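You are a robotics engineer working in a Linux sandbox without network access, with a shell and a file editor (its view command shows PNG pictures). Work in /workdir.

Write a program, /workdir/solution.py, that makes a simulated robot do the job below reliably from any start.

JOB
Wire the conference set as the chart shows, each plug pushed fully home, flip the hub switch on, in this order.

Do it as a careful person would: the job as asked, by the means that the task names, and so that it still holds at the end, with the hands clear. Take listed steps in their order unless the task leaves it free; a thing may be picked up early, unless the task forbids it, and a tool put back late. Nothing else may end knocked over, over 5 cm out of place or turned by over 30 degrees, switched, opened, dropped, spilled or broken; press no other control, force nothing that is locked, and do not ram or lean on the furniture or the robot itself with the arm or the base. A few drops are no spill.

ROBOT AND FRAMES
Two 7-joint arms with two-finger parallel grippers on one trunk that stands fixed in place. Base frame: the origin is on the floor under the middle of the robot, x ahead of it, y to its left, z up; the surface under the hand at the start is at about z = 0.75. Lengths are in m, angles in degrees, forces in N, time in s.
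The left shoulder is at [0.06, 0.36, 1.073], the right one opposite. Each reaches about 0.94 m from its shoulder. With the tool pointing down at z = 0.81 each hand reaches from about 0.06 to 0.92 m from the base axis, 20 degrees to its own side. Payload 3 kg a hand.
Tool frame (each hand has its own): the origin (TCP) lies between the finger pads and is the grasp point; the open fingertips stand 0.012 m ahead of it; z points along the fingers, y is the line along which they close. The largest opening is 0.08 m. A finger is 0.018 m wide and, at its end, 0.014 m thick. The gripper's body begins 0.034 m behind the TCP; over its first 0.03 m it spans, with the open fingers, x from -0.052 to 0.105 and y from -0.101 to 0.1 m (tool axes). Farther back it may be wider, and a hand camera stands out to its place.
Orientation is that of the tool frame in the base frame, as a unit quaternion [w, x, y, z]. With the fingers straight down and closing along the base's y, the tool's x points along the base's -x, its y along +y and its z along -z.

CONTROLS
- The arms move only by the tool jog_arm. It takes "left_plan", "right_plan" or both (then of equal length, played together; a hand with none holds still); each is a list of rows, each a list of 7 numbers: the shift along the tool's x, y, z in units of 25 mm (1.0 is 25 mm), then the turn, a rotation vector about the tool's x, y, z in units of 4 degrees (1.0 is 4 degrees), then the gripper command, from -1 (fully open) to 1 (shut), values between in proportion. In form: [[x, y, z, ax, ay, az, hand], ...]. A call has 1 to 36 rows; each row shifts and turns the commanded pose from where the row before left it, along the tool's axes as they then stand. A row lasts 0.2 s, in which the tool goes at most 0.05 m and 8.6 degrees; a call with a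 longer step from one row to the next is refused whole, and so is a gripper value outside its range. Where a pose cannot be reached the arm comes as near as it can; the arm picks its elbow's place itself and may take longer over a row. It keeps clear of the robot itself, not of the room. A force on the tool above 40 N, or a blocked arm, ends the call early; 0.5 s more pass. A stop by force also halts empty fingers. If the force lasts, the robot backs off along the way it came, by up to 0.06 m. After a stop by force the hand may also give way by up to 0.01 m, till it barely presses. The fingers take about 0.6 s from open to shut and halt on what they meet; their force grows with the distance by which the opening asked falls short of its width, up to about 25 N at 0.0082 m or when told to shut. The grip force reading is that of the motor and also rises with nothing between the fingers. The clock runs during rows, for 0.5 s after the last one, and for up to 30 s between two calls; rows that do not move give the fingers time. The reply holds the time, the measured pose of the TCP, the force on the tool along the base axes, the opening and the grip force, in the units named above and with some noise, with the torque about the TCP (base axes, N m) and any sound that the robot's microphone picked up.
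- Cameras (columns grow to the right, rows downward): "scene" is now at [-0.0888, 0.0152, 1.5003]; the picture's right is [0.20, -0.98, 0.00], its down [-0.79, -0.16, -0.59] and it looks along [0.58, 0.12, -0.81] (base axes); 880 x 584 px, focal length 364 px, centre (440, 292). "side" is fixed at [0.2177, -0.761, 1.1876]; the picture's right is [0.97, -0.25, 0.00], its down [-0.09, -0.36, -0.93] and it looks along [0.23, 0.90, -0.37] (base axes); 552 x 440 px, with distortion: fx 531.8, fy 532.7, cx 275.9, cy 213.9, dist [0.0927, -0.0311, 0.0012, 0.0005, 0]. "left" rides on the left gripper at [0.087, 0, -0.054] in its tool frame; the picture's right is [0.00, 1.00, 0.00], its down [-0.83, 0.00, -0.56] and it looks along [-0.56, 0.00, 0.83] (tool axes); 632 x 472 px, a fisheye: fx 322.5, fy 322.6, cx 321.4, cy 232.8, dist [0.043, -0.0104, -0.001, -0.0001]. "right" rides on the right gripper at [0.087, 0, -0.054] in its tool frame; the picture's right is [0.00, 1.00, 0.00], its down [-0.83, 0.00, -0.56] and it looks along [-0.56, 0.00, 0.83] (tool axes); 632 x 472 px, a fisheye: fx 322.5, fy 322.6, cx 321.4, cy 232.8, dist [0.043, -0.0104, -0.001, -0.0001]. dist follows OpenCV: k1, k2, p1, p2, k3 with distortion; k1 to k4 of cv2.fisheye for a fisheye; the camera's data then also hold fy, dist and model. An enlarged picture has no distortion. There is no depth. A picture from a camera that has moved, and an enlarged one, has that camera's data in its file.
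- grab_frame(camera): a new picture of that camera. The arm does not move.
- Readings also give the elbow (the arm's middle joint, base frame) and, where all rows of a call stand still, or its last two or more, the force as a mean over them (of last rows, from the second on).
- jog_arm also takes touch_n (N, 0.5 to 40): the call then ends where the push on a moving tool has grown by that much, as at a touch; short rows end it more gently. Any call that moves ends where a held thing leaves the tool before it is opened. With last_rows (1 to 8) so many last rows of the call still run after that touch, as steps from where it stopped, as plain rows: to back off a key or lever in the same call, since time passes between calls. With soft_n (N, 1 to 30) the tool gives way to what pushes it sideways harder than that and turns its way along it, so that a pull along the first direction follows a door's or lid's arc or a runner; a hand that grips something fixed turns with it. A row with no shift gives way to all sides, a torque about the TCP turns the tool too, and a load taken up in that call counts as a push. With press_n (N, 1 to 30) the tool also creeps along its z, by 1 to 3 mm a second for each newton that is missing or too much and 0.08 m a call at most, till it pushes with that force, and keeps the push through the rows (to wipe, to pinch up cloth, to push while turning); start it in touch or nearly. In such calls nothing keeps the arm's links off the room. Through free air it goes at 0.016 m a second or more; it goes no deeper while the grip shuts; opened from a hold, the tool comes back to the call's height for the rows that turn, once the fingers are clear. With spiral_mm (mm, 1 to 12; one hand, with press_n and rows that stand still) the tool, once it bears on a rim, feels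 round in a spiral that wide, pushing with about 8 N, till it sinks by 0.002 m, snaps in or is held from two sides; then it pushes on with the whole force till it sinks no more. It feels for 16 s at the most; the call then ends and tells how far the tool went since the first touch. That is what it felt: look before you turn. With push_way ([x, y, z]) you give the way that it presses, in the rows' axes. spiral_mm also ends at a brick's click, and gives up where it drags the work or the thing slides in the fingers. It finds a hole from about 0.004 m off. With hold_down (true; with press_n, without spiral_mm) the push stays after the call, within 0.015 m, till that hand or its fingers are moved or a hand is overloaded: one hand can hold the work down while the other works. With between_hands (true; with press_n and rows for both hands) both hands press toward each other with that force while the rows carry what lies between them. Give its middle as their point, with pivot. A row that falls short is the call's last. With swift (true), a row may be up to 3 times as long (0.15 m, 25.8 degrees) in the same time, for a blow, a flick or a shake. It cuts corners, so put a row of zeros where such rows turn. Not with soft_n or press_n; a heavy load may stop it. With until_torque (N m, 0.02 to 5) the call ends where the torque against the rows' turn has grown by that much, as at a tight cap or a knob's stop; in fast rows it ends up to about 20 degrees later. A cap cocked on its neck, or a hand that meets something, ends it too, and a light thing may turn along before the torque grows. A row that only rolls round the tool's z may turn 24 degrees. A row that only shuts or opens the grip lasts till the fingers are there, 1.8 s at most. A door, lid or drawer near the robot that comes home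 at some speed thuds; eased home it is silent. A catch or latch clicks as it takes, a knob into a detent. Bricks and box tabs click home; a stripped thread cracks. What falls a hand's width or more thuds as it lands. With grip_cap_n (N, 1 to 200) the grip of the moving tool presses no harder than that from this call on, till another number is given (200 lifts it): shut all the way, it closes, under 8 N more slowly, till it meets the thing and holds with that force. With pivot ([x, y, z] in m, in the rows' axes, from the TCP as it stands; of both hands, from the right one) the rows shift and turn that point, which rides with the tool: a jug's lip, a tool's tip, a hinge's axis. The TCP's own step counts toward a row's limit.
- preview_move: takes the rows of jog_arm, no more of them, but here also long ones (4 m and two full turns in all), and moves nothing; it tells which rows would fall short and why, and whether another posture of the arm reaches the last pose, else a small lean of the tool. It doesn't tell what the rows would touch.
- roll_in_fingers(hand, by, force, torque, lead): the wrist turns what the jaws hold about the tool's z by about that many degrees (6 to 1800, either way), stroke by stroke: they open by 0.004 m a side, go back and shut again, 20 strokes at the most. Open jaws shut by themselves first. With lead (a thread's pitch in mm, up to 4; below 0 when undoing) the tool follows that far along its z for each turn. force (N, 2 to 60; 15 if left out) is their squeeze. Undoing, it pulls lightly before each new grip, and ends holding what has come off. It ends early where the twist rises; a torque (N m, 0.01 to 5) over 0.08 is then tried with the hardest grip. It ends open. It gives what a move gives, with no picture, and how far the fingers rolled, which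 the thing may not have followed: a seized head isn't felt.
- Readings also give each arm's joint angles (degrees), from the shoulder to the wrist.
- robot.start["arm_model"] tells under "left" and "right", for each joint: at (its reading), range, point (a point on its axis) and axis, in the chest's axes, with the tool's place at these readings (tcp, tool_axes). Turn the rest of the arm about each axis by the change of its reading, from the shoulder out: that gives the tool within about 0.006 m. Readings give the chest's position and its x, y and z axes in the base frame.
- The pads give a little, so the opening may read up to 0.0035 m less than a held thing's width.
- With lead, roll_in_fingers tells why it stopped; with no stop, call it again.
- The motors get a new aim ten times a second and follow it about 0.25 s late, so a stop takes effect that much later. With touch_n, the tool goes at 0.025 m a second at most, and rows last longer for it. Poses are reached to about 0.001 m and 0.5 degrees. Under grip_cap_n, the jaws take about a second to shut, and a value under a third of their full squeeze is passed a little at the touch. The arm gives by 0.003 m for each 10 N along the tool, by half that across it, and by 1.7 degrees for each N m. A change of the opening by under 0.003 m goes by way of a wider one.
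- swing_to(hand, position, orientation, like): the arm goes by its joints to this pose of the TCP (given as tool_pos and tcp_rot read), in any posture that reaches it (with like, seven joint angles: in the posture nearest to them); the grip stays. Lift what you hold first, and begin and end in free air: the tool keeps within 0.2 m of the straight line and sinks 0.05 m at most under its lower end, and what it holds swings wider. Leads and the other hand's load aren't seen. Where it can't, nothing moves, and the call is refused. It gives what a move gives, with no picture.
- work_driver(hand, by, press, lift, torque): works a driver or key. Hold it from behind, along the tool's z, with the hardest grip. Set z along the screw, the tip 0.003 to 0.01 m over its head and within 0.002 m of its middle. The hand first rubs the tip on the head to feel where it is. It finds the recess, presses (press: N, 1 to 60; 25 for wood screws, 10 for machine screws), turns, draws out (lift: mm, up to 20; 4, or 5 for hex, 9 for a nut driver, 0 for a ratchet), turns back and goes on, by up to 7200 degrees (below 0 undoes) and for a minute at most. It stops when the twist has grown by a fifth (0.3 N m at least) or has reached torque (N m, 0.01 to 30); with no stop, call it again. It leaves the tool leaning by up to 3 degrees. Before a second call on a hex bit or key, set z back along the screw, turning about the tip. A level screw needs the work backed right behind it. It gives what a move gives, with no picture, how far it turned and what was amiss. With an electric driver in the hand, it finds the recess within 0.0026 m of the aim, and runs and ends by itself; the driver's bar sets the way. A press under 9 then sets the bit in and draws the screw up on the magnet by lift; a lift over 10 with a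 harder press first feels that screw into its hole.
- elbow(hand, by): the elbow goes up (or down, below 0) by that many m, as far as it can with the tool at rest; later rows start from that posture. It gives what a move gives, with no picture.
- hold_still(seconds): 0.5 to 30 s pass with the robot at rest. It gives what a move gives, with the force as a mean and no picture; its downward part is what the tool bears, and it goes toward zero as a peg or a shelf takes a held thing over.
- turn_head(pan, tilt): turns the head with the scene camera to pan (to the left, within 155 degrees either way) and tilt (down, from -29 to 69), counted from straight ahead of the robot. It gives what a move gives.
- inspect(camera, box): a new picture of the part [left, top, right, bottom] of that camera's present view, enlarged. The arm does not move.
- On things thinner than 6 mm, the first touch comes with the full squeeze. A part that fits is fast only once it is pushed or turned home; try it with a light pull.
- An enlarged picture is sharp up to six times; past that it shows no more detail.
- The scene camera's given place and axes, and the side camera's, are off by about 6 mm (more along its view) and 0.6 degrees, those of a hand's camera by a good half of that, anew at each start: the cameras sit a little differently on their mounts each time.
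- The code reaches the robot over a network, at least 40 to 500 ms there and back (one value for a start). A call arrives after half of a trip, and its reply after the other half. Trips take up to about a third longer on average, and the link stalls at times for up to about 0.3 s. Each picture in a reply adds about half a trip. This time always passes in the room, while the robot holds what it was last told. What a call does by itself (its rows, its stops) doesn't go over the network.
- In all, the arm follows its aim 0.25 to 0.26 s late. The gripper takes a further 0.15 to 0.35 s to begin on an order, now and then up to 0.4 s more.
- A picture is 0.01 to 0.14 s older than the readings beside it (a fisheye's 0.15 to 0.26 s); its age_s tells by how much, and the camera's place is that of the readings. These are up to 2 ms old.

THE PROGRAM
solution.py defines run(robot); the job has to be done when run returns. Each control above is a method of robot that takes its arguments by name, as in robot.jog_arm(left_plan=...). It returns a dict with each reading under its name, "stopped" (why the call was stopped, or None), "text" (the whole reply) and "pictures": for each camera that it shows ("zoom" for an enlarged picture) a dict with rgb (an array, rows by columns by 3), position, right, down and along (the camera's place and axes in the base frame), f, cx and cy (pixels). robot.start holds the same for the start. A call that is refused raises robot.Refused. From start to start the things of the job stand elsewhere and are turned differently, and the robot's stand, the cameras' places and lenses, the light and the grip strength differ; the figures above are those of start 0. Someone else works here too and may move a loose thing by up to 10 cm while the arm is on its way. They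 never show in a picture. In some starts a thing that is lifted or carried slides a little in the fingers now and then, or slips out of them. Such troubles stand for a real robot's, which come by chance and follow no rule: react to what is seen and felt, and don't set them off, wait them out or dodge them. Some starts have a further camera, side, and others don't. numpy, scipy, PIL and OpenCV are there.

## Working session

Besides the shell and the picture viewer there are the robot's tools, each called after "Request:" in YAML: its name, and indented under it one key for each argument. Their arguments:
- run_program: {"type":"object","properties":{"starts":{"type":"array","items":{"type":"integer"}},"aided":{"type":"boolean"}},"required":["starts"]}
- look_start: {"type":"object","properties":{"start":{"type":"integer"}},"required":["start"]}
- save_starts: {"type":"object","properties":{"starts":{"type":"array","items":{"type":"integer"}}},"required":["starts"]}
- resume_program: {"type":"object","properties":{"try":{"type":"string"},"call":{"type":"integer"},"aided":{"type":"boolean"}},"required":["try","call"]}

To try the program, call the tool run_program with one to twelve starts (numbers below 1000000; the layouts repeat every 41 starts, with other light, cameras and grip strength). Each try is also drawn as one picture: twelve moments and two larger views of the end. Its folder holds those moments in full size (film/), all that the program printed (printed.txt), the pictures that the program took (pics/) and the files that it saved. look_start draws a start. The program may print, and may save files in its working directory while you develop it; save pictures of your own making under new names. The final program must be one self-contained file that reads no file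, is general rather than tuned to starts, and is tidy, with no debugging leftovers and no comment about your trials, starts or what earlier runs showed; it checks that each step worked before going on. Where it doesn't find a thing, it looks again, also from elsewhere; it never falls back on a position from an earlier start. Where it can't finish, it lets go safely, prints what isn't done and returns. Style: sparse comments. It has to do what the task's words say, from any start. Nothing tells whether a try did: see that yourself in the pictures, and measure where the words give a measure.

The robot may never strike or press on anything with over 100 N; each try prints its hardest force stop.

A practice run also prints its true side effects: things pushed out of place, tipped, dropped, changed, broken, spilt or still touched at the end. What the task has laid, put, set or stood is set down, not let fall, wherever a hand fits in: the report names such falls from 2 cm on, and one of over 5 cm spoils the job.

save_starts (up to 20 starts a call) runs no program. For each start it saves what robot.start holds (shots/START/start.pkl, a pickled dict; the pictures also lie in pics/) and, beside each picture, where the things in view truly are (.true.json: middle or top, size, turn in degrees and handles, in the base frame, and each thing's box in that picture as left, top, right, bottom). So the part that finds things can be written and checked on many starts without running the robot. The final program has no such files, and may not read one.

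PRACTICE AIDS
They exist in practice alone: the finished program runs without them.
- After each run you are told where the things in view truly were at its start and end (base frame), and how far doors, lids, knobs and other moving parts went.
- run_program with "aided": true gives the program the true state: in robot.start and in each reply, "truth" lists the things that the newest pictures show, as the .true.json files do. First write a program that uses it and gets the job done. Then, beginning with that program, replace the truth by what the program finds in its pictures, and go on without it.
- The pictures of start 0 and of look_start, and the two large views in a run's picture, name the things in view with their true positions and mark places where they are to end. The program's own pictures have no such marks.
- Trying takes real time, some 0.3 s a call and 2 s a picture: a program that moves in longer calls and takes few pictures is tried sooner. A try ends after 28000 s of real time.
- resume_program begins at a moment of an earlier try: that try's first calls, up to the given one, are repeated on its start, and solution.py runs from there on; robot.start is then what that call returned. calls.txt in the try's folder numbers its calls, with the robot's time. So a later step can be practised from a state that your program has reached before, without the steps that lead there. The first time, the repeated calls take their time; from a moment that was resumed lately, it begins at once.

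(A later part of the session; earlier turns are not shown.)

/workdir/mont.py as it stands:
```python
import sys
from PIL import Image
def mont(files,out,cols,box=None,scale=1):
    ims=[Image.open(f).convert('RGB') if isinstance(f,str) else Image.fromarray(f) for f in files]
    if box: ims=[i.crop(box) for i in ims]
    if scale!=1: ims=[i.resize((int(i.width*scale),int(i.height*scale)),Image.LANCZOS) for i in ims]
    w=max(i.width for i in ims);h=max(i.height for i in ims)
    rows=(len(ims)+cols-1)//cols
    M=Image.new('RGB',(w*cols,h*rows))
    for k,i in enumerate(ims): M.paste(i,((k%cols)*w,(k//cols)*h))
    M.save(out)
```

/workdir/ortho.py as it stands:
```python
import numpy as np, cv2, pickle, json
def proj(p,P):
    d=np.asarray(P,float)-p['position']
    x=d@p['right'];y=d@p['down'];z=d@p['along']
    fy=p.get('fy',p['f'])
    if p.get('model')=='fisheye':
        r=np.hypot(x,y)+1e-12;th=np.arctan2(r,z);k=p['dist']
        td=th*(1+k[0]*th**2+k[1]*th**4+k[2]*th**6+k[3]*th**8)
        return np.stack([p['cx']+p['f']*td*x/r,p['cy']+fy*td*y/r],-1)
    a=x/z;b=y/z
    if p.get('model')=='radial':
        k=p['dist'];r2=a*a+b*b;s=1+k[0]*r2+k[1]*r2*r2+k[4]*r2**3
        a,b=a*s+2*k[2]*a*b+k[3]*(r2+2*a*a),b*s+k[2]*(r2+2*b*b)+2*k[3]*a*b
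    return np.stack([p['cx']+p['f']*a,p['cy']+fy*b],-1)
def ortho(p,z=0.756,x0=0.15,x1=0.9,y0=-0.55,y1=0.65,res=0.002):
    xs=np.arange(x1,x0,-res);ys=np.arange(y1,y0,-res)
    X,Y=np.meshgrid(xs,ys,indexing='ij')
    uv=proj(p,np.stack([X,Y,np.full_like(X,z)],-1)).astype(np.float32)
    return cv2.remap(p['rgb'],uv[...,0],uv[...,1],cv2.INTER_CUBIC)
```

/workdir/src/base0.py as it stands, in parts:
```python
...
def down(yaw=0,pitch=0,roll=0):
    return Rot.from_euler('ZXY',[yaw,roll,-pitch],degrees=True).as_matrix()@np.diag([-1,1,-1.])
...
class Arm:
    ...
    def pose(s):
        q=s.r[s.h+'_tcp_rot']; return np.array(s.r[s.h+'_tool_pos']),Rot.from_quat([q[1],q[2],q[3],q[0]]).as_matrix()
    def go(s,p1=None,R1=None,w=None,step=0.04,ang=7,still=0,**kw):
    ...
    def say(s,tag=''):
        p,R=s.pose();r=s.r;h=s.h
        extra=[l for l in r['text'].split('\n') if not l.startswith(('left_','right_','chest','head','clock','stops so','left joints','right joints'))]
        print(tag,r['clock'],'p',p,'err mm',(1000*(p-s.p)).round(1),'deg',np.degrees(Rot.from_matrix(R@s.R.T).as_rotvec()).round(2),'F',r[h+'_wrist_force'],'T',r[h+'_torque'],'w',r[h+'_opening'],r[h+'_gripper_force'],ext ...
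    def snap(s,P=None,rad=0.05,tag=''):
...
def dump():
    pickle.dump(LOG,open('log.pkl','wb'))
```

View /workdir/v/a.png

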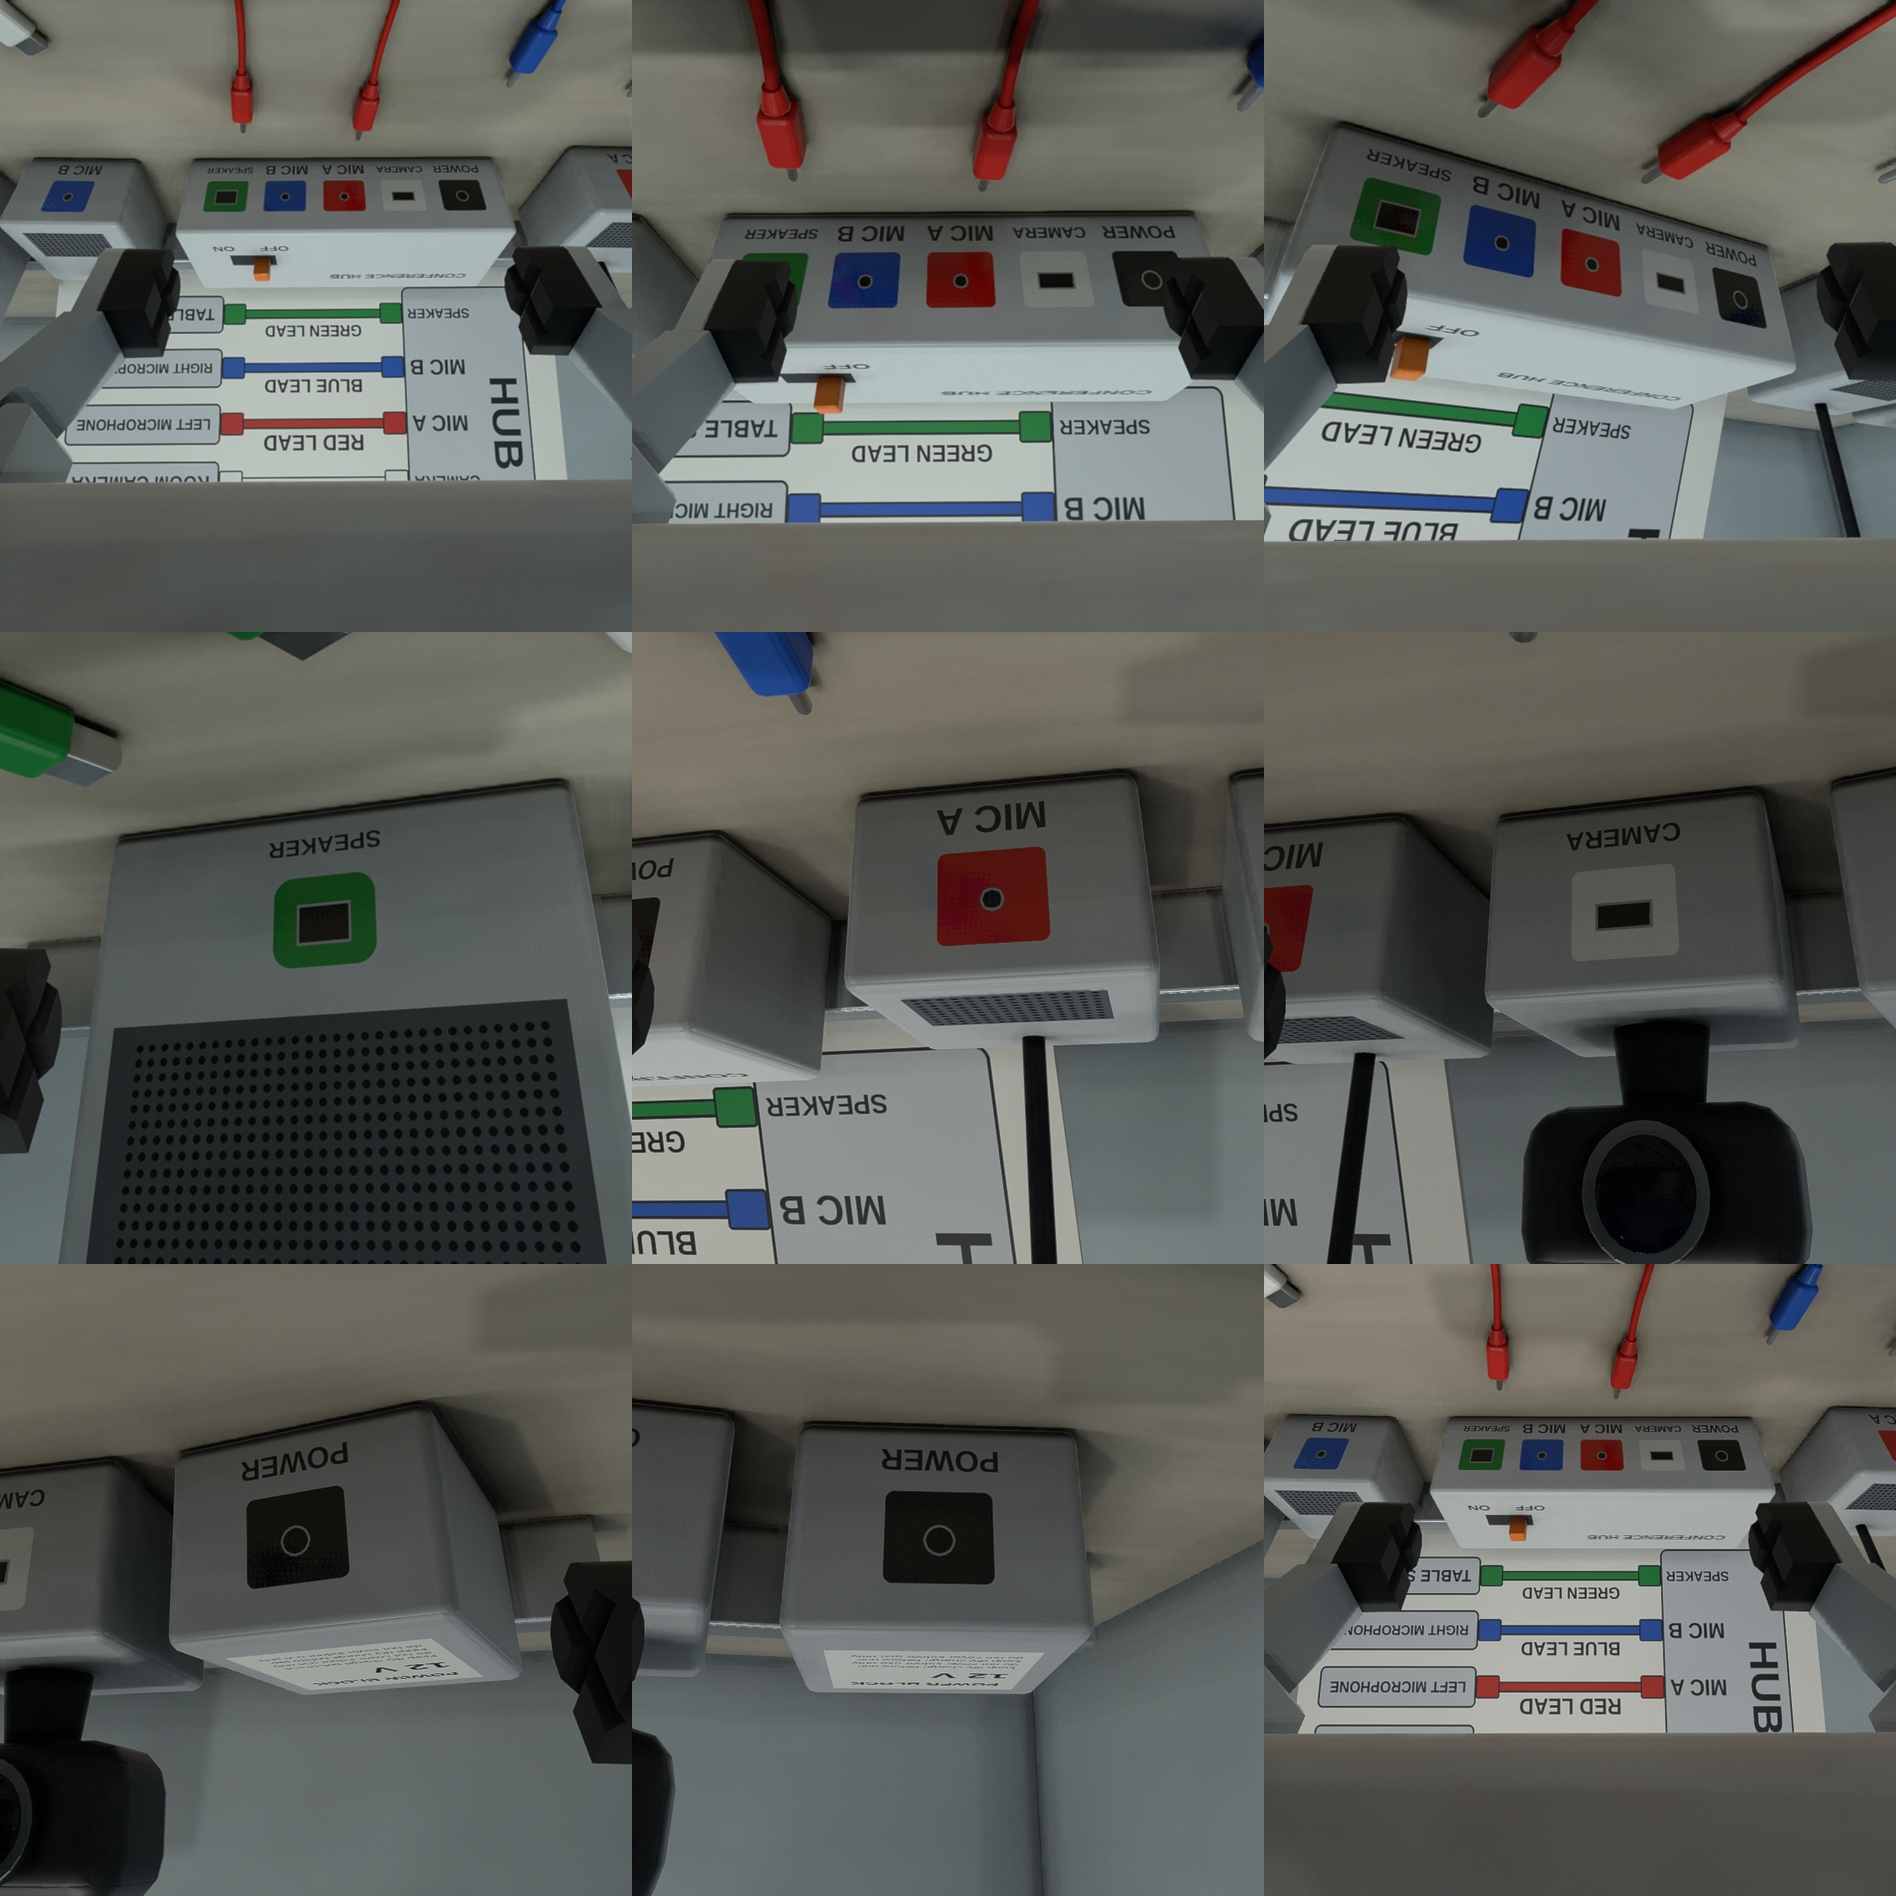

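```bash
cd /workdir; cat > ba.py <<'E'
import pickle,numpy as np,cv2
from scipy.optimize import least_squares
from scipy.spatial.transform import Rotation as Rot
from ortho import proj
from mont import mont
np.set_printoptions(precision=4,suppress=True,linewidth=200)
L=pickle.load(open('runs/003_start3/log.pkl','rb'))
def corr(q,m):
    R=np.stack([q['right'],q['down'],q['along']],1)
    R2=R@Rot.from_rotvec(m[3:6]).as_matrix()
    return dict(q,position=q['position']+R@m[:3],right=R2[:,0],down=R2[:,1],along=R2[:,2])
def rect(q,o,u,v,w,h,res):
    a,b=np.meshgrid(np.arange(-w,w+1e-9,res),np.arange(-h,h+1e-9,res))
    P=o+a[...,None]*np.array(u)+b[...,None]*np.array(v)
    uv=proj(q,P).astype(np.float32)
    return cv2.remap(q['rgb'],uv[...,0],uv[...,1],cv2.INTER_CUBIC),P
if __name__=='__main__':
  out=[];M={}
  for h in ('right','left'):
    V=[q for q in L if q['h']==h and q['tag'] in('hub','fingers')]
    obs=[]
    for i,q in enumerate(V):
        im,P=rect(q,np.array([0.597,0.01,0.78]),[0,-1,0],[0,0,-1],0.1,0.022,0.0002)
        f=im.astype(float);c=f/(f.sum(2,keepdims=True)+10)
        for k,ch in enumerate((0,2,1)):
            m=(c[...,ch]>0.44).astype(np.uint8)
            cs,_=cv2.findContours(m,cv2.RETR_EXTERNAL,cv2.CHAIN_APPROX_NONE)
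            cn=cv2.convexHull(max(cs,key=cv2.contourArea));mo=cv2.moments(cn)
            if mo['m00']<0.9*115*115 or (k==2 and i==1):continue
            x,y=mo['m10']/mo['m00'],mo['m01']/mo['m00']
            obs.append((i,k,proj(q,P[0,0]+np.array([0,-x,-y])*0.0002)))
    def res(x):
        return np.concatenate([proj(corr(V[i],x),x[6+3*k:9+3*k])-u for i,k,u in obs]+[x[:3]/0.003*0.3,x[3:6]/0.006*0.3])
    s=least_squares(res,np.r_[np.zeros(6),[0.597,0,0.78]*3],x_scale=0.001)
    print(h,len(obs),s.x[:3],np.degrees(s.x[3:6]),s.x[6:].reshape(3,3),s.fun.std(),np.sqrt(np.diag(np.linalg.inv(s.jac.T@s.jac)))*0.3*1000)
    M[h]=s.x[:6]
    for q in V: print('  cam in tool',q['tR'].T@(q['position']-q['tp']),q['tR'].T@q['along'],q['tR'].T@q['right'])
    out.append(rect(corr(V[4],s.x),s.x[6:9],[0,-1,0],[0,0,-1],0.1,0.04,0.0002)[0])
  mont(out,'v/a.png',1)
  pickle.dump(M,open('M3.pkl','wb'))
E
python3 ba.py
```

```text
right 17 [-0.006   0.0021 -0.0006] [ 0.017  -0.0213  0.1712] [[ 0.5919  0.0121  0.7819]
 [ 0.592  -0.0257  0.7819]
 [ 0.5922 -0.0635  0.782 ]] 0.16185691684857562 [0.445  0.4914 0.2588 1.4438 1.5343 1.3589 0.1509 0.2477 0.3988 0.1577 0.2562 0.3858 0.1769 0.2693 0.3844]
  cam in tool [ 0.087  -0.001  -0.0539] [-0.5632  0.0021  0.8262] [ 0.0016  1.     -0.0015]
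  cam in tool [ 0.0868 -0.0007 -0.0537] [-0.5634  0.0009  0.8261] [-0.0003  1.     -0.0012]
  cam in tool [ 0.0868 -0.0007 -0.0539] [-0.5647  0.0009  0.8253] [ 0.0009  1.     -0.0005]
  cam in tool [ 0.0862 -0.001  -0.0538] [-0.5631  0.0015  0.8265] [ 0.0018  1.     -0.0007]
  cam in tool [ 0.0867 -0.0009 -0.0536] [-0.5636  0.0012  0.8262] [-0.0002  1.     -0.0016]
  cam in tool [ 0.087  -0.0011 -0.0537] [-0.5632  0.0009  0.8263] [ 0.      1.     -0.0011]
left 17 [-0.0009  0.0026 -0.0003] [-0.261   0.1368  0.0098] [[ 0.5922  0.0141  0.7806]
 [ 0.5922 -0.0239  0.7806]
 [ 0.5921 -0.0618  0.7805]] 0.2514101598555137 [0.4527 0.5087 0.2515 1.4834 1.5767 1.3608 0.152  0.247  0.3959 0.158  0.2559 0.3793 0.1776 0.2686 0.3747]
  cam in tool [ 0.0867  0.0009 -0.0534] [-0.5637  0.0029  0.8259] [ 0.0018  1.     -0.0023]
  cam in tool [ 0.0863  0.0012 -0.0535] [-0.564   0.0012  0.8258] [ 0.0009  1.     -0.0009]
  cam in tool [ 0.0858  0.0013 -0.0535] [-0.563  -0.0005  0.8264] [-0.0011  1.      0.    ]
  cam in tool [ 0.0869  0.0008 -0.0535] [-0.5623  0.0027  0.827 ] [ 0.0019  1.     -0.0021]
  cam in tool [ 0.0863  0.001  -0.0535] [-0.562   0.0013  0.8271] [ 0.      1.     -0.0015]
  cam in tool [ 0.0862  0.0008 -0.0536] [-0.5625  0.0012  0.8268] [ 0.0009  1.     -0.0008]
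```

View /workdir/v/a.png

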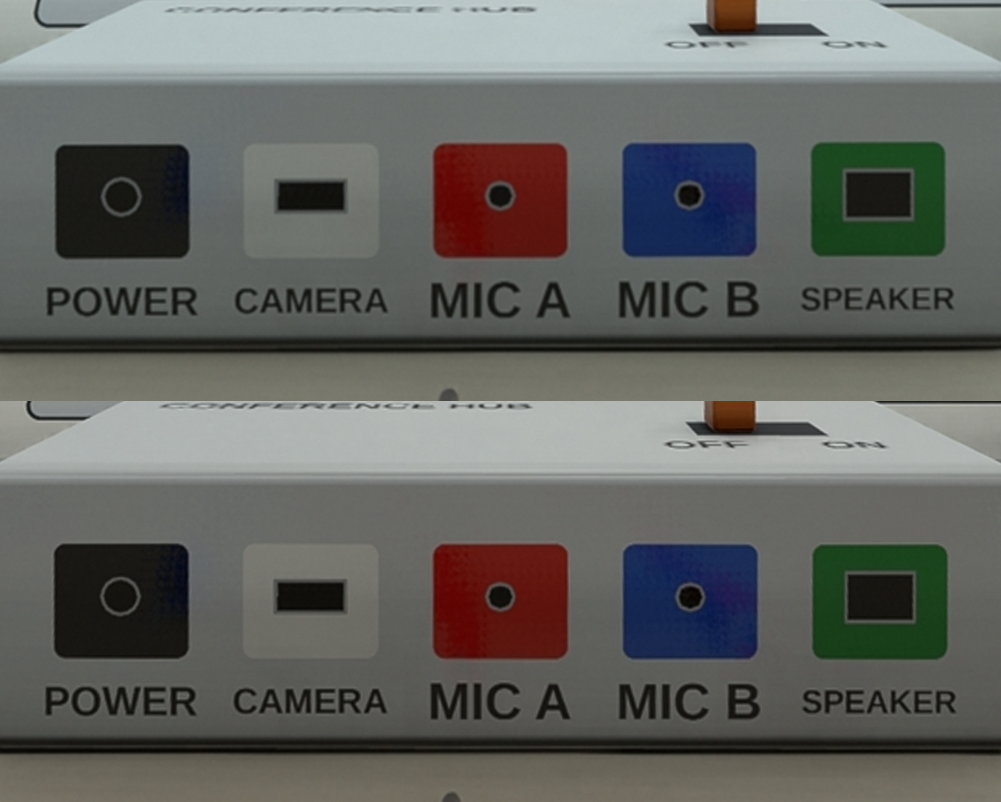

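```bash
cd /workdir; cat >> src/base0.py <<'E'
def fine(a,p,R=None,tol=0.0005,n=4):
    p=np.array(p,float);a.go(p,R,step=0.02,still=1)
    for i in range(n):
        e=p-a.pose()[0]
        if np.abs(e).max()<tol:break
        a.go(a.p+0.7*e)
def fwd(yaw): return np.array([np.cos(np.radians(yaw)),np.sin(np.radians(yaw)),0])
def plugs(r,name): return [(np.array(t['centre']),t['yaw']+90,t) for t in r['truth'] if t['name']==name+' plug']
E
cat > src/e2.py <<'E'
def run(robot):
    t0=time.time()
    L=Arm(robot,'left');a=Arm(robot,'right')
    print(robot.preview_move(left_plan=[[0,0,4,0,0,0,-1]]))
    L.go([0.5,0.25,0.95],down(-60,0))
    c,yaw,_=plugs(robot.start,'red')[0]
    R=down(yaw,10);g=c-0.006*fwd(yaw);g[2]=0.7645
    a.go([0.5,-0.2,1.0],R)
    a.go(g+[0,0,0.08],R,w=0.03,still=2);a.snap(c,0.04,'top')
    fine(a,g+[0,0,0.015]);a.say('above');a.snap(c,0.04,'top')
    a.go(g-[0,0,0.004],touch_n=3,step=0.001);a.say('touch')
    a.go(a.p+[0,0,0.001]);a.say('up')
    a.go(w=0,still=3);a.say('shut');dz=a.pose()[0][2]-0.756
    a.snap(a.pose()[0],0.03,'held')
    S=np.array([0.592,0.013,0.781+dz])
    a.go(a.p+[0,0,0.025],step=0.01);a.say('lift')
    fine(a,S-[0.042,0,0],down(0,10));a.say('pre')
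    L.go([0.53,0.20,0.80],down(-80,15),still=2);L.say('L')
    a.snap(a.pose()[0],0.03,'held');L.snap(S-[0.025,0,0],0.04,'side')
    print(time.time()-t0)
    a.go(a.p+[0.03,0,0],touch_n=3,step=0.001);a.say('touch')
    L.snap(S-[0.025,0,0],0.04,'side')
    for i in range(22):
        a.go(a.p+[0.0015,0,0],still=2);a.say('push')
        if a.r['right_wrist_force'][0]<-18:break
    a.snap(a.pose()[0],0.03,'held');L.snap(S-[0.025,0,0],0.04,'side')
    print(time.time()-t0)
    print(robot.grab_frame(camera='scene')['truth'][-1])
    dump();print(time.time()-t0)
E
cat src/base0.py src/e2.py > solution.py
```

```text
(no output)
```

Request:
run_program:
  starts: [3]
  aided: true

```text
start 3: the program ran to its end; ended at 48 s after 36 calls; force stops 1, the hardest at 40 N; side effects: conf red lead a is still touched; picture: runs/004_start3/film.png
truly, at the start (base frame, m): black lead middle [0.351, 0.347, 0.752]; black plug middle [0.486, 0.31, 0.756], turned -120.0 degrees; black plug middle [0.45, 0.248, 0.756], turned -120.0 degrees; white lead middle [0.369, -0.249, 0.752]; white plug middle [0.473, -0.156, 0.755], turned -63.0 degrees; white plug middle [0.505, -0.221, 0.755], turned -63.0 degrees; red lead middle [0.4, 0.003, 0.752]; red plug middle [0.541, 0.024, 0.756], turned -96.0 degrees; red plug middle [0.533, -0.048, 0.756], turned -96.0 degrees; blue lead middle [0.363, 0.157, 0.752]; blue plug middle [0.503, 0.176, 0.756], turned -97.0 degrees; blue plug middle [0.494, 0.105, 0.756], turned -97.0 degrees; green lead middle [0.381, -0.384, 0.752]; green plug middle [0.482, -0.284, 0.756], turned -60.0 degrees; green plug middle [0.518, -0.347, 0.756], turned -60.0 degrees; hub switch middle [0.629, -0.041, 0.814], slid to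 0.0 (shut 0.0, open 0.012)
truly, at the end (base frame, m): black lead middle [0.351, 0.347, 0.752]; black plug middle [0.486, 0.31, 0.756], turned -120.0 degrees; black plug middle [0.45, 0.248, 0.756], turned -120.0 degrees; white lead middle [0.369, -0.249, 0.752]; white plug middle [0.473, -0.156, 0.755], turned -63.0 degrees; white plug middle [0.505, -0.221, 0.755], turned -63.0 degrees; red lead middle [0.423, 0.001, 0.758]; red plug middle [0.581, 0.013, 0.782], turned -90.0 degrees; red plug middle [0.533, -0.048, 0.756], turned -96.0 degrees; blue lead middle [0.363, 0.157, 0.752]; blue plug middle [0.503, 0.176, 0.756], turned -97.0 degrees; blue plug middle [0.494, 0.105, 0.756], turned -97.0 degrees; green lead middle [0.381, -0.384, 0.752]; green plug middle [0.482, -0.284, 0.756], turned -60.0 degrees; green plug middle [0.518, -0.347, 0.756], turned -60.0 degrees; hub switch middle [0.63, -0.041, 0.814], slid to 0.0 (shut 0.0, open 0.012)
truly, parts that move: hub switch slides from 0 (shut) to 12 (open) mm: 0 at the start, 0 to 0 on the way, 0 at the end
its limit at 40 N (the readings are from after the stop); the commanded pose is now the measured one']
36.705562591552734
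touch 29.0 p [0.5621 0.0127 0.7899] err mm [0. 0. 0.] deg [0. 0. 0.] F [0.2, 0.2, 0.7] T [-0.02, -0.04, -0.01] w 0.0111 37.6 ["stopped in row 15 (right hand): the force on the tool changed by as much as was asked; the commanded pose now lies on the row's line, as far along as the tool got"]
push 30.7 p [0.5621 0.0129 0.7898] err mm [-1.5  0.2 -0.1] deg [0. 0. 0.] F [-1.9, -1.0, -0.3] T [-0.02, -0.01, -0.05] w 0.0111 38.2 []
push 32.1 p [0.5645 0.0127 0.7901] err mm [-0.6  0.   0.2] deg [ 0.   -0.11  0.  ] F [-2.6, -1.0, 2.1] T [-0.02, -0.07, -0.02] w 0.0111 38.0 []
push 33.5 p [0.5647 0.0127 0.7901] err mm [-1.9  0.   0.2] deg [ 0.   -0.11  0.  ] F [-3.1, -1.9, 3.0] T [0.0, -0.08, -0.05] w 0.0111 37.5 []
push 34.8 p [0.5676 0.0129 0.7903] err mm [-0.5  0.2  0.4] deg [ 0.   -0.11  0.  ] F [-2.0, -1.2, 3.3] T [-0.01, -0.03, 0.01] w 0.0111 37.6 []
push 36.2 p [0.5682 0.013  0.7903] err mm [-1.4  0.3  0.4] deg [ 0.   -0.11  0.  ] F [-5.3, -2.5, 4.0] T [-0.02, -0.08, -0.06] w 0.0111 38.3 []
push 37.6 p [0.5692 0.013  0.7905] err mm [-1.9  0.3  0.6] deg [-0.11 -0.   -0.01] F [-7.2, -1.9, 4.0] T [-0.04, -0.06, -0.06] w 0.0111 38.0 []
push 38.9 p [0.57   0.0126 0.7904] err mm [-2.6 -0.1  0.5] deg [-0.11 -0.   -0.01] F [-9.6, -2.3, 5.4] T [-0.05, -0.08, -0.05] w 0.0111 37.6 []
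push 40.3 p [0.5724 0.013  0.7907] err mm [-1.7  0.3  0.8] deg [-0.11 -0.   -0.01] F [-7.4, -2.8, 4.3] T [0.0, -0.05, -0.05] w 0.0111 38.0 []
push 41.6 p [0.5736 0.0127 0.7903] err mm [-2.   0.   0.4] deg [-0.11  0.11 -0.01] F [-8.1, -2.4, 3.2] T [-0.02, -0.08, -0.07] w 0.0111 37.4 ['heard: snap']
push 43.0 p [0.5748 0.013  0.7903] err mm [-2.3  0.3  0.4] deg [-0.11 -0.   -0.01] F [-9.8, -3.2, 5.8] T [-0.03, -0.08, -0.09] w 0.0111 38.1 []
push 44.4 p [0.5749 0.013  0.7904] err mm [-3.7  0.3  0.5] deg [-0.23  0.11 -0.02] F [-14.7, -3.9, 6.1] T [-0.03, -0.08, -0.1] w 0.0111 38.4 []
push 45.7 p [0.5749 0.0131 0.7904] err mm [-5.2  0.4  0.5] deg [-0.23  0.23 -0.02] F [-16.6, -4.9, 7.0] T [-0.03, -0.04, -0.11] w 0.0111 37.7 []
push 47.1 p [0.5755 0.013  0.7902] err mm [-6.1  0.3  0.3] deg [-0.23  0.34 -0.02] F [-20.0, -5.4, 7.3] T [-0.06, -0.05, -0.13] w 0.0111 38.5 []
82.73265624046326
{'name': 'hub switch', 'centre': [0.63, -0.041, 0.814], 'handles': [[0.63, -0.041, 0.815]], 'moves': 'slides', 'axis': [0.0, -1.0, 0.0], 'now': 0.0, 'shut_open': [0.0, 0.012]}
84.59656167030334
```

```bash
cd /workdir; head -9 runs/004_start3/printed.txt | cut -c1-500; python3 -c "
import pickle
from mont import mont
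L=pickle.load(open('runs/004_start3/log.pkl','rb'))
mont([q['rgb'] for q in L],'v/a.png',4,scale=0.75)
"
```

```text
{'stopped': None, 'text': 'every row is in reach', 'every row is in reach': '', 'truth': [{'name': 'black lead', 'centre': [0.351, 0.347, 0.752], 'corners': [[0.267, 0.357, 0.752], [0.432, 0.259, 0.756], [0.468, 0.321, 0.756], [0.294, 0.418, 0.752]], 'top_z': 0.756}, {'name': 'black plug', 'centre': [0.486, 0.31, 0.756], 'size': [0.012, 0.012, 0.046], 'yaw': -120.0, 'tilt': 90, 'foot_top_z': [0.75, 0.762]}, {'name': 'black plug', 'centre': [0.45, 0.248, 0.756], 'size': [0.012, 0.012, 0.046], 'ya
above 10.4 p [0.5347 0.0244 0.7791] err mm [-1.3 -0.9 -0.7] deg [ 0.08 -0.11 -0.21] F [-0.1, 0.1, 0.0] T [0.03, 0.01, -0.03] w 0.0298 0.0 []
touch 15.4 p [0.5351 0.0245 0.7637] err mm [0. 0. 0.] deg [0. 0. 0.] F [-0.4, 0.1, 0.0] T [0.01, -0.01, -0.01] w 0.0298 0.0 ["stopped in row 19 (right hand): the force on the tool changed by as much as was asked; the commanded pose now lies on the row's line, as far along as the tool got"]
up 16.4 p [0.5353 0.0247 0.7648] err mm [0.2 0.2 0.1] deg [ 0.11 -0.01  0.01] F [0.5, 0.1, -0.1] T [0.02, 0.0, -0.02] w 0.0298 0.1 []
shut 18.5 p [0.5352 0.0246 0.7647] err mm [0.1 0.1 0. ] deg [0. 0. 0.] F [-0.1, 0.2, -0.3] T [-0.02, 0.01, 0.0] w 0.0111 38.2 []
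lift 20.2 p [0.5351 0.0241 0.7896] err mm [ 0.  -0.4 -0.1] deg [0. 0. 0.] F [0.9, -1.0, -1.0] T [0.01, 0.01, -0.02] w 0.0111 38.2 []
pre 22.4 p [0.5502 0.0133 0.7893] err mm [0.3 0.4 0. ] deg [-0.01 -0.1   0.11] F [0.3, 0.2, -0.1] T [-0.03, -0.02, 0.01] w 0.0111 38.1 []
L 24.4 p [0.5279 0.2019 0.8131] err mm [0. 0. 0.] deg [0. 0. 0.] F [-2.4, -0.6, 2.9] T [-0.01, -0.12, -0.02] w 0.0798 0.1 ['stopped in row 6 (left hand): the force on the tool passed its limit at 40 N (the readings are from after the stop); the commanded pose is now the measured one']
36.705562591552734
```

View /workdir/v/a.png

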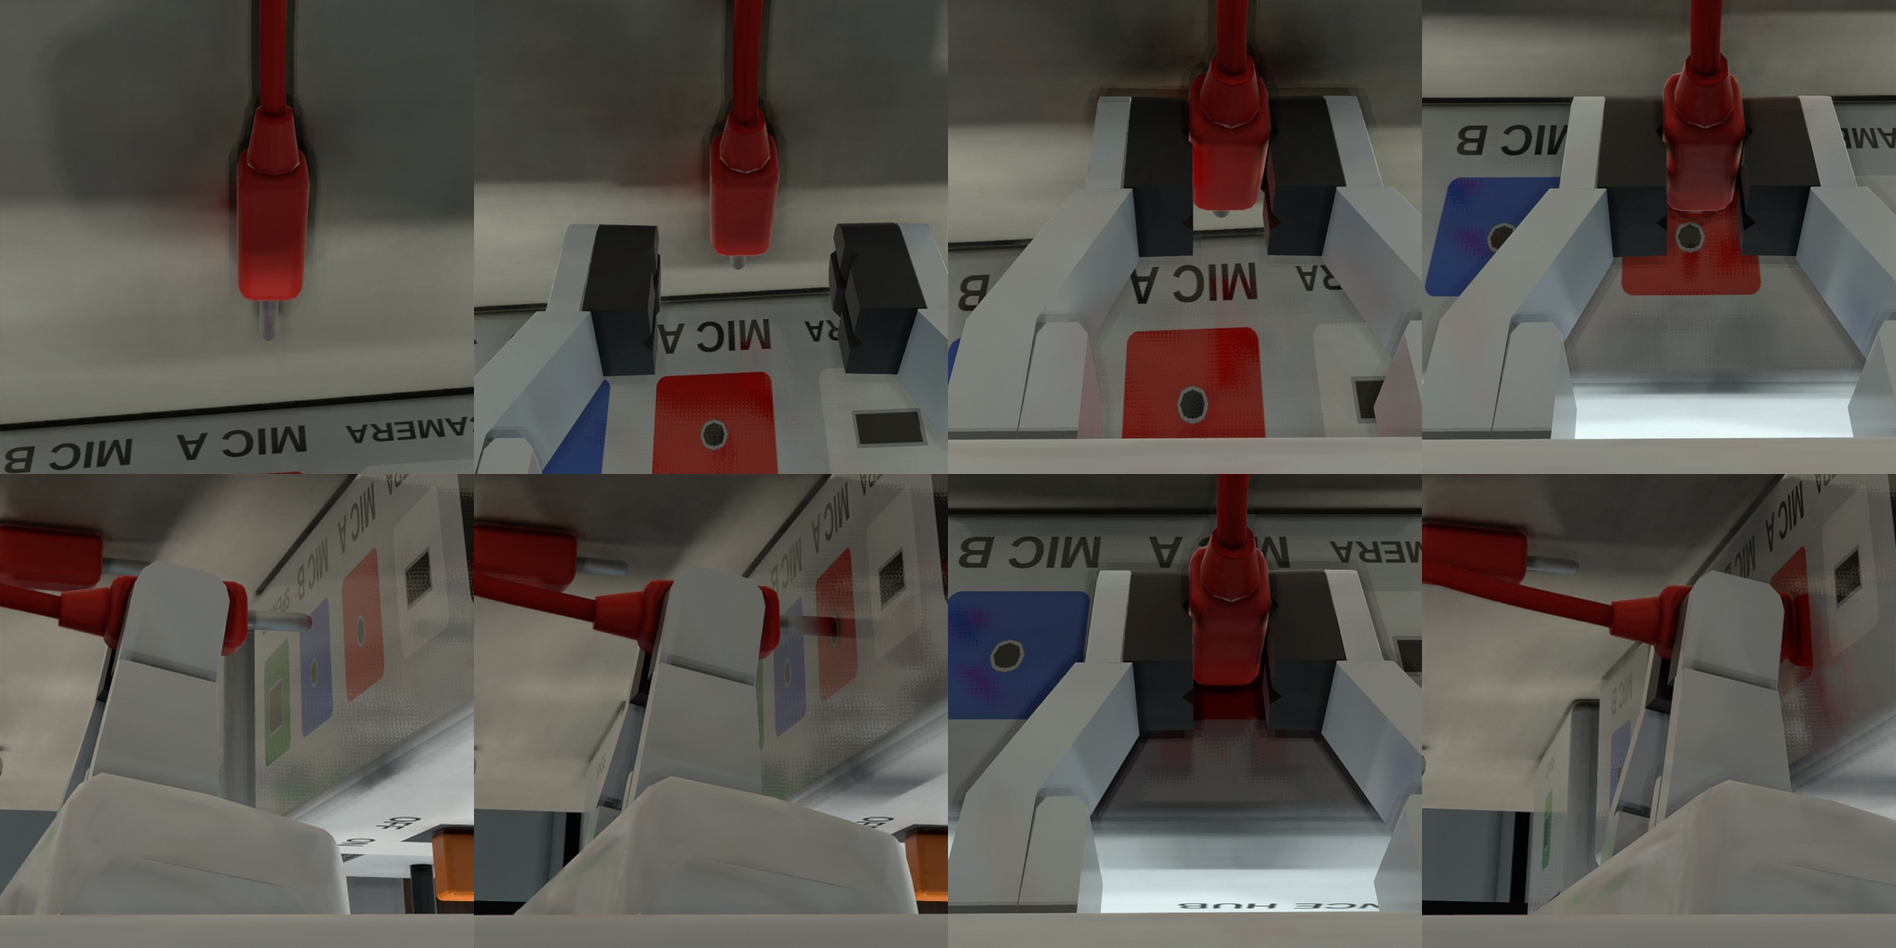

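```bash
cd /workdir
cat > grid.py <<'E'
import cv2,numpy as np
from PIL import Image
def grid(rgb,box,s,step=20,gain=1):
    x0,y0,x1,y1=box
    im=cv2.resize(np.clip(255*(rgb[y0:y1,x0:x1]/255.)**(1/gain),0,255).astype(np.uint8),None,fx=s,fy=s,interpolation=cv2.INTER_CUBIC)
    for x in range(-(-x0//step)*step,x1,step):
        cv2.putText(im,str(x),(int((x-x0+.5)*s)-12,12),0,0.4,(255,255,0),1)
        for y in range(-(-y0//step)*step,y1,step):
            cv2.circle(im,(int((x-x0+.5)*s),int((y-y0+.5)*s)),1,(255,255,0),-1)
    for y in range(-(-y0//step)*step,y1,step): cv2.putText(im,str(y),(0,int((y-y0+.5)*s)+4),0,0.4,(255,255,0),1)
    return im
E
python3 -c "
import pickle
from grid import *
from mont import mont
L=pickle.load(open('runs/004_start3/log.pkl','rb'))
mont([grid(L[1]['rgb'],(0,280,632,632),2.5,gain=1.5)],'v/a.png',1)
"
```

```text
(no output)
```

View /workdir/v/a.png

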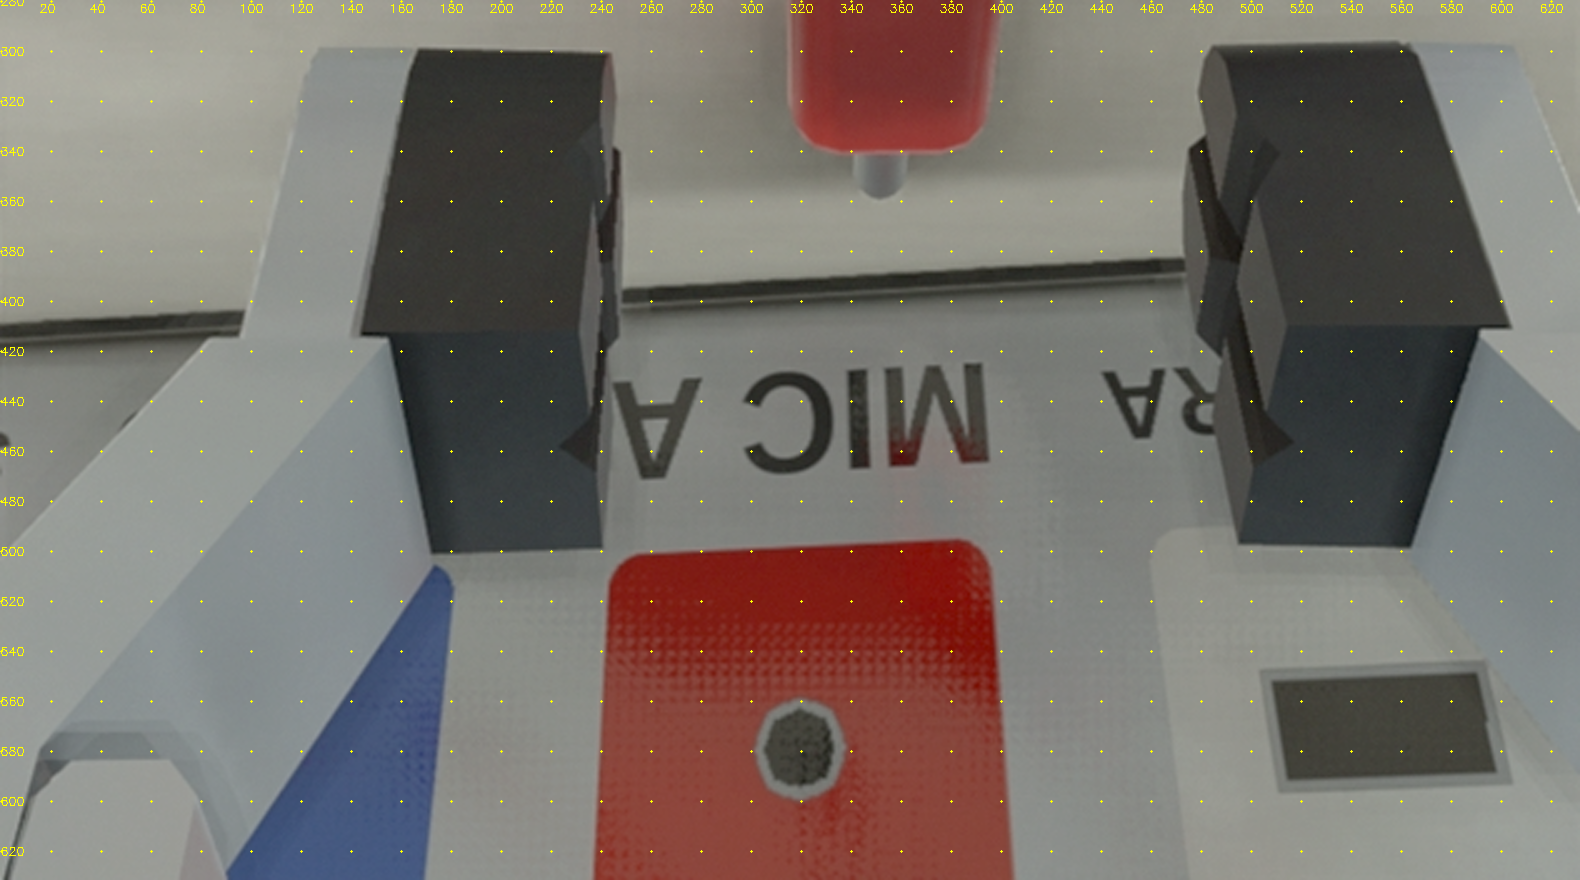

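```bash
cd /workdir; cat > t1.py <<'E'
from ba import *
L4=pickle.load(open('runs/004_start3/log.pkl','rb'));M=pickle.load(open('M3.pkl','rb'))
A=[];P=[]
for i in range(20):
    s=pickle.load(open(f'shots/{i}/start.pkl','rb'))
    for h in ('left','right'): A.append(s['pictures'][h]['along']);P.append(s['pictures'][h]['position']-s[h+'_tool_pos'])
print(np.mean(A,0),np.std(A,0),np.mean(P,0))
q=dict(L4[1],position=np.array([0.0866,0,-0.0537]),right=np.array([0,1.,0]),down=np.array([-0.8273,0,-0.5618]),along=np.array([-0.5618,0,0.8273]))
pts=dict(A=((166.5,299),(563,296.5)),A2=((162,312),(570.5,312)),B=((243.5,300.5),(485,298)),C=((144.5,413),(603.5,410.5)),D=((154.5,413.5),(591,410.5)),E=((172,501),(564,498)),F=((240,499),(495,497)),G=((232,411.5),(514,410)))
def res(x):
    c=corr(q,M['right']+[x[0],0,0,0,0,x[1]])
    return np.concatenate([np.r_[proj(c,x[2+3*i:5+3*i]*[1,-1,1])-a,proj(c,x[2+3*i:5+3*i])-b] for i,(a,b) in enumerate(pts.values())])
s=least_squares(res,np.r_[0,0,[0,0.02,0]*len(pts)],x_scale=0.001)
print(s.x[:2],s.fun.std())
for k,p in zip(pts,s.x[2:].reshape(-1,3)):print(k,(p-[0,0.0149,0])*1000)
E
python3 t1.py
```

```text
[ 0.5622  0.0001 -0.827 ] [0.0008 0.001  0.0005] [-0.0866 -0.      0.0537]
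[0.0051 0.0029] 0.3535290771930551
A [ 74.3936 -11.545  -46.233 ]
A2 [ 74.5012 -11.5402 -46.6198]
B [ 74.2623 -12.8356 -46.1542]
C [ 74.6347 -11.5926 -48.5101]
D [ 74.3988 -11.6852 -48.3609]
E [ 72.1183 -11.7171 -48.4414]
F [ 72.015  -12.8099 -48.3621]
G [ 74.4652 -12.833  -48.3839]
```

```bash
cd /workdir; cat >> t1.py <<'E'
print('---')
def ray(c,u): return c['right']*(u[0]-c['cx'])/c['f']+c['down']*(u[1]-c['cy'])/c['f']+c['along']
c=corr(q,M['right'])
for k,(a,b) in pts.items():
    x={'E':-0.0088,'F':-0.0088,'A':0.007,'B':0.007}.get(k,0.0088)
    o=[c['position']+ray(c,u)*(x-c['position'][0])/ray(c,u)[0] for u in (a,b)]
    print(k,o[0]*1000,o[1]*1000,(o[1][1]-o[0][1])*500-14.9,(o[1][1]+o[0][1])*500)
from grid import grid
mont([grid(L[1]['rgb'],(80,230,200,370),5,10,1.5),grid(L[1]['rgb'],(495,230,615,370),5,10,1.5)],'v/a.png',2)
print({k:v for k,v in L[1].items() if k!='rgb'})
E
python3 t1.py | sed -n '/---/,$p'
```

```text
---
A [  7.     -24.1543  10.6851] [ 7.     24.4857 10.8951] 9.420000298456555 0.16565938285202642
A2 [  8.8    -23.9759   7.2371] [ 8.8    24.0724  7.0658] 9.12413820881997 0.04824045890631026
B [  7.     -14.6987  10.4197] [ 7.     14.8773 10.6978] -0.11196369792586225 0.08929658007511901
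C [  8.8    -23.7791  -5.8171] [ 8.8    24.1363 -5.6794] 9.057700529956564 0.17863507912809112
D [  8.8    -22.726   -5.8776] [ 8.8    22.8322 -5.6754] 7.879117674041334 0.05311700807267977
E [ -8.8    -22.7192  -5.6933] [-8.8    23.0916 -5.4707] 8.005445246928906 0.18620076147577574
F [ -8.8    -14.797   -5.4819] [-8.8    15.0498 -5.3309] 0.023403144432998957 0.12635324408098292
G [  8.8    -14.6631  -5.6735] [ 8.8    14.8083 -5.5928] -0.16434009694524576 0.0725917736145755
{'position': array([0.3493, 0.0004, 0.9279]), 'right': array([-0.0019,  1.    ,  0.001 ]), 'down': array([0.65  , 0.0005, 0.7598]), 'along': array([ 0.7598,  0.0021, -0.65  ]), 'f': 435.8, 'cx': 316.8, 'cy': 125.3, 'age_s': 0.223, 'tp': array([0.4474, 0.0014, 0.8987]), 'tR': array([[-0.9651,  0.    ,  0.2618],
       [ 0.    ,  1.    ,  0.    ],
       [-0.2618,  0.    , -0.9651]]), 'h': 'right', 'tag': 'fingers', 'w': 0.08, 'joints': [7.4, 12.5, 35.0, 136.5, -39.9, 27.1, 76.0]}
```

View /workdir/v/a.png

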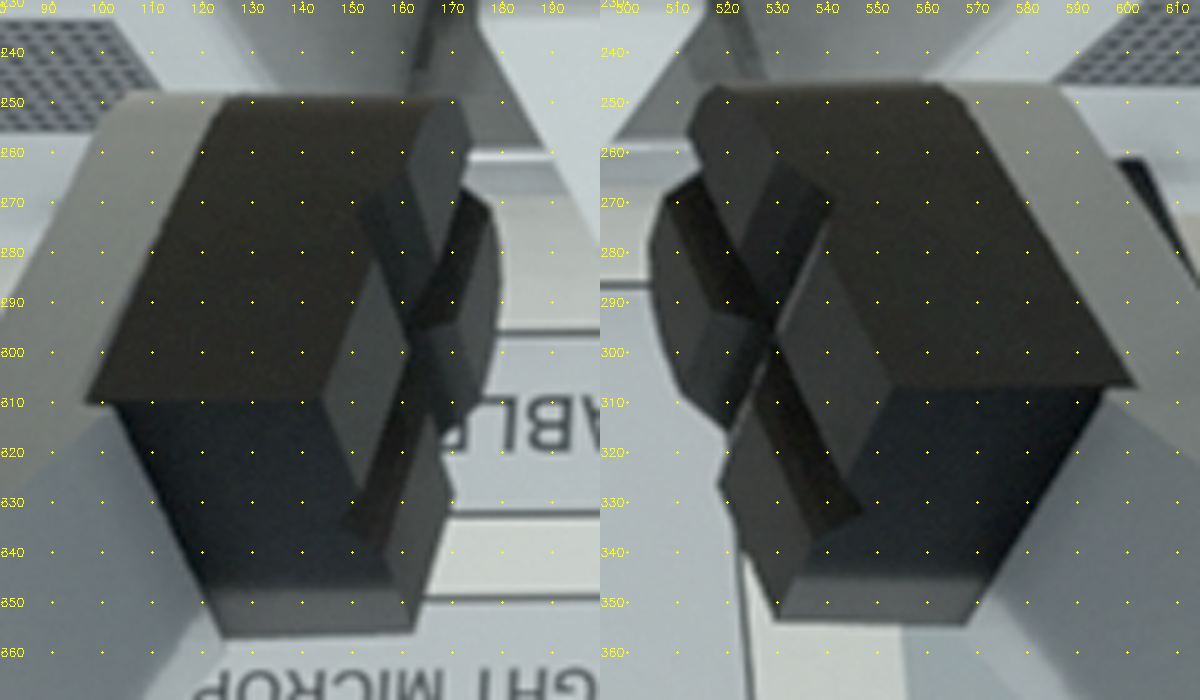

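```bash
cd /workdir; cat > t2.py <<'E'
from ba import *
L4=pickle.load(open('runs/004_start3/log.pkl','rb'));M=pickle.load(open('M3.pkl','rb'))
def ray(c,u): return c['right']*(u[0]-c['cx'])/c['f']+c['down']*(u[1]-c['cy'])/c['f']+c['along']
def hit(c,u,z): d=ray(c,u);return c['position']+d*(z-c['position'][2])/d[2]
out=[]
for q,u,e1,e2,z in ((L[9],(324,291),(125,203),(560,149),0.7828),(L[18],(359,267),(235,165),(495,140),0.7815),(L[20],(360,283),(240,186),(490,158),0.7815),(L[23],(307,277),(175,158),(435,168),0.7815),(L4[1],(319.5,579),(250,395),(470,383),0.7828)):
    c=corr(q,M[q['h']]);p=hit(c,u,z);d=hit(c,e2,z-0.031)-hit(c,e1,z-0.031);d/=np.linalg.norm(d)
    print(p,np.degrees(np.arctan2(-d[0],d[1])))
    im=rect(c,p,-d,[0,0,-1],0.036,0.036,0.0002)[0]
    im=np.clip(im*1.6,0,255).astype(np.uint8)
    for a in range(5,361,25):
        for b in range(5,361,25): im[a,b]=(255,255,0)
    im[179:182,179:182]=(255,255,0)
    out.append(im)
mont(out,'v/a.png',5)
E
python3 t2.py
```

```text
[ 0.5878 -0.2964  0.7828] 1.66761426304237
[0.5822 0.2019 0.7815] -2.544684689588487
[0.5921 0.2989 0.7815] 0.048473311371435956
[0.5879 0.3897 0.7815] 9.63417271880077
[0.5897 0.0122 0.7828] 0.13620151875085737
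```

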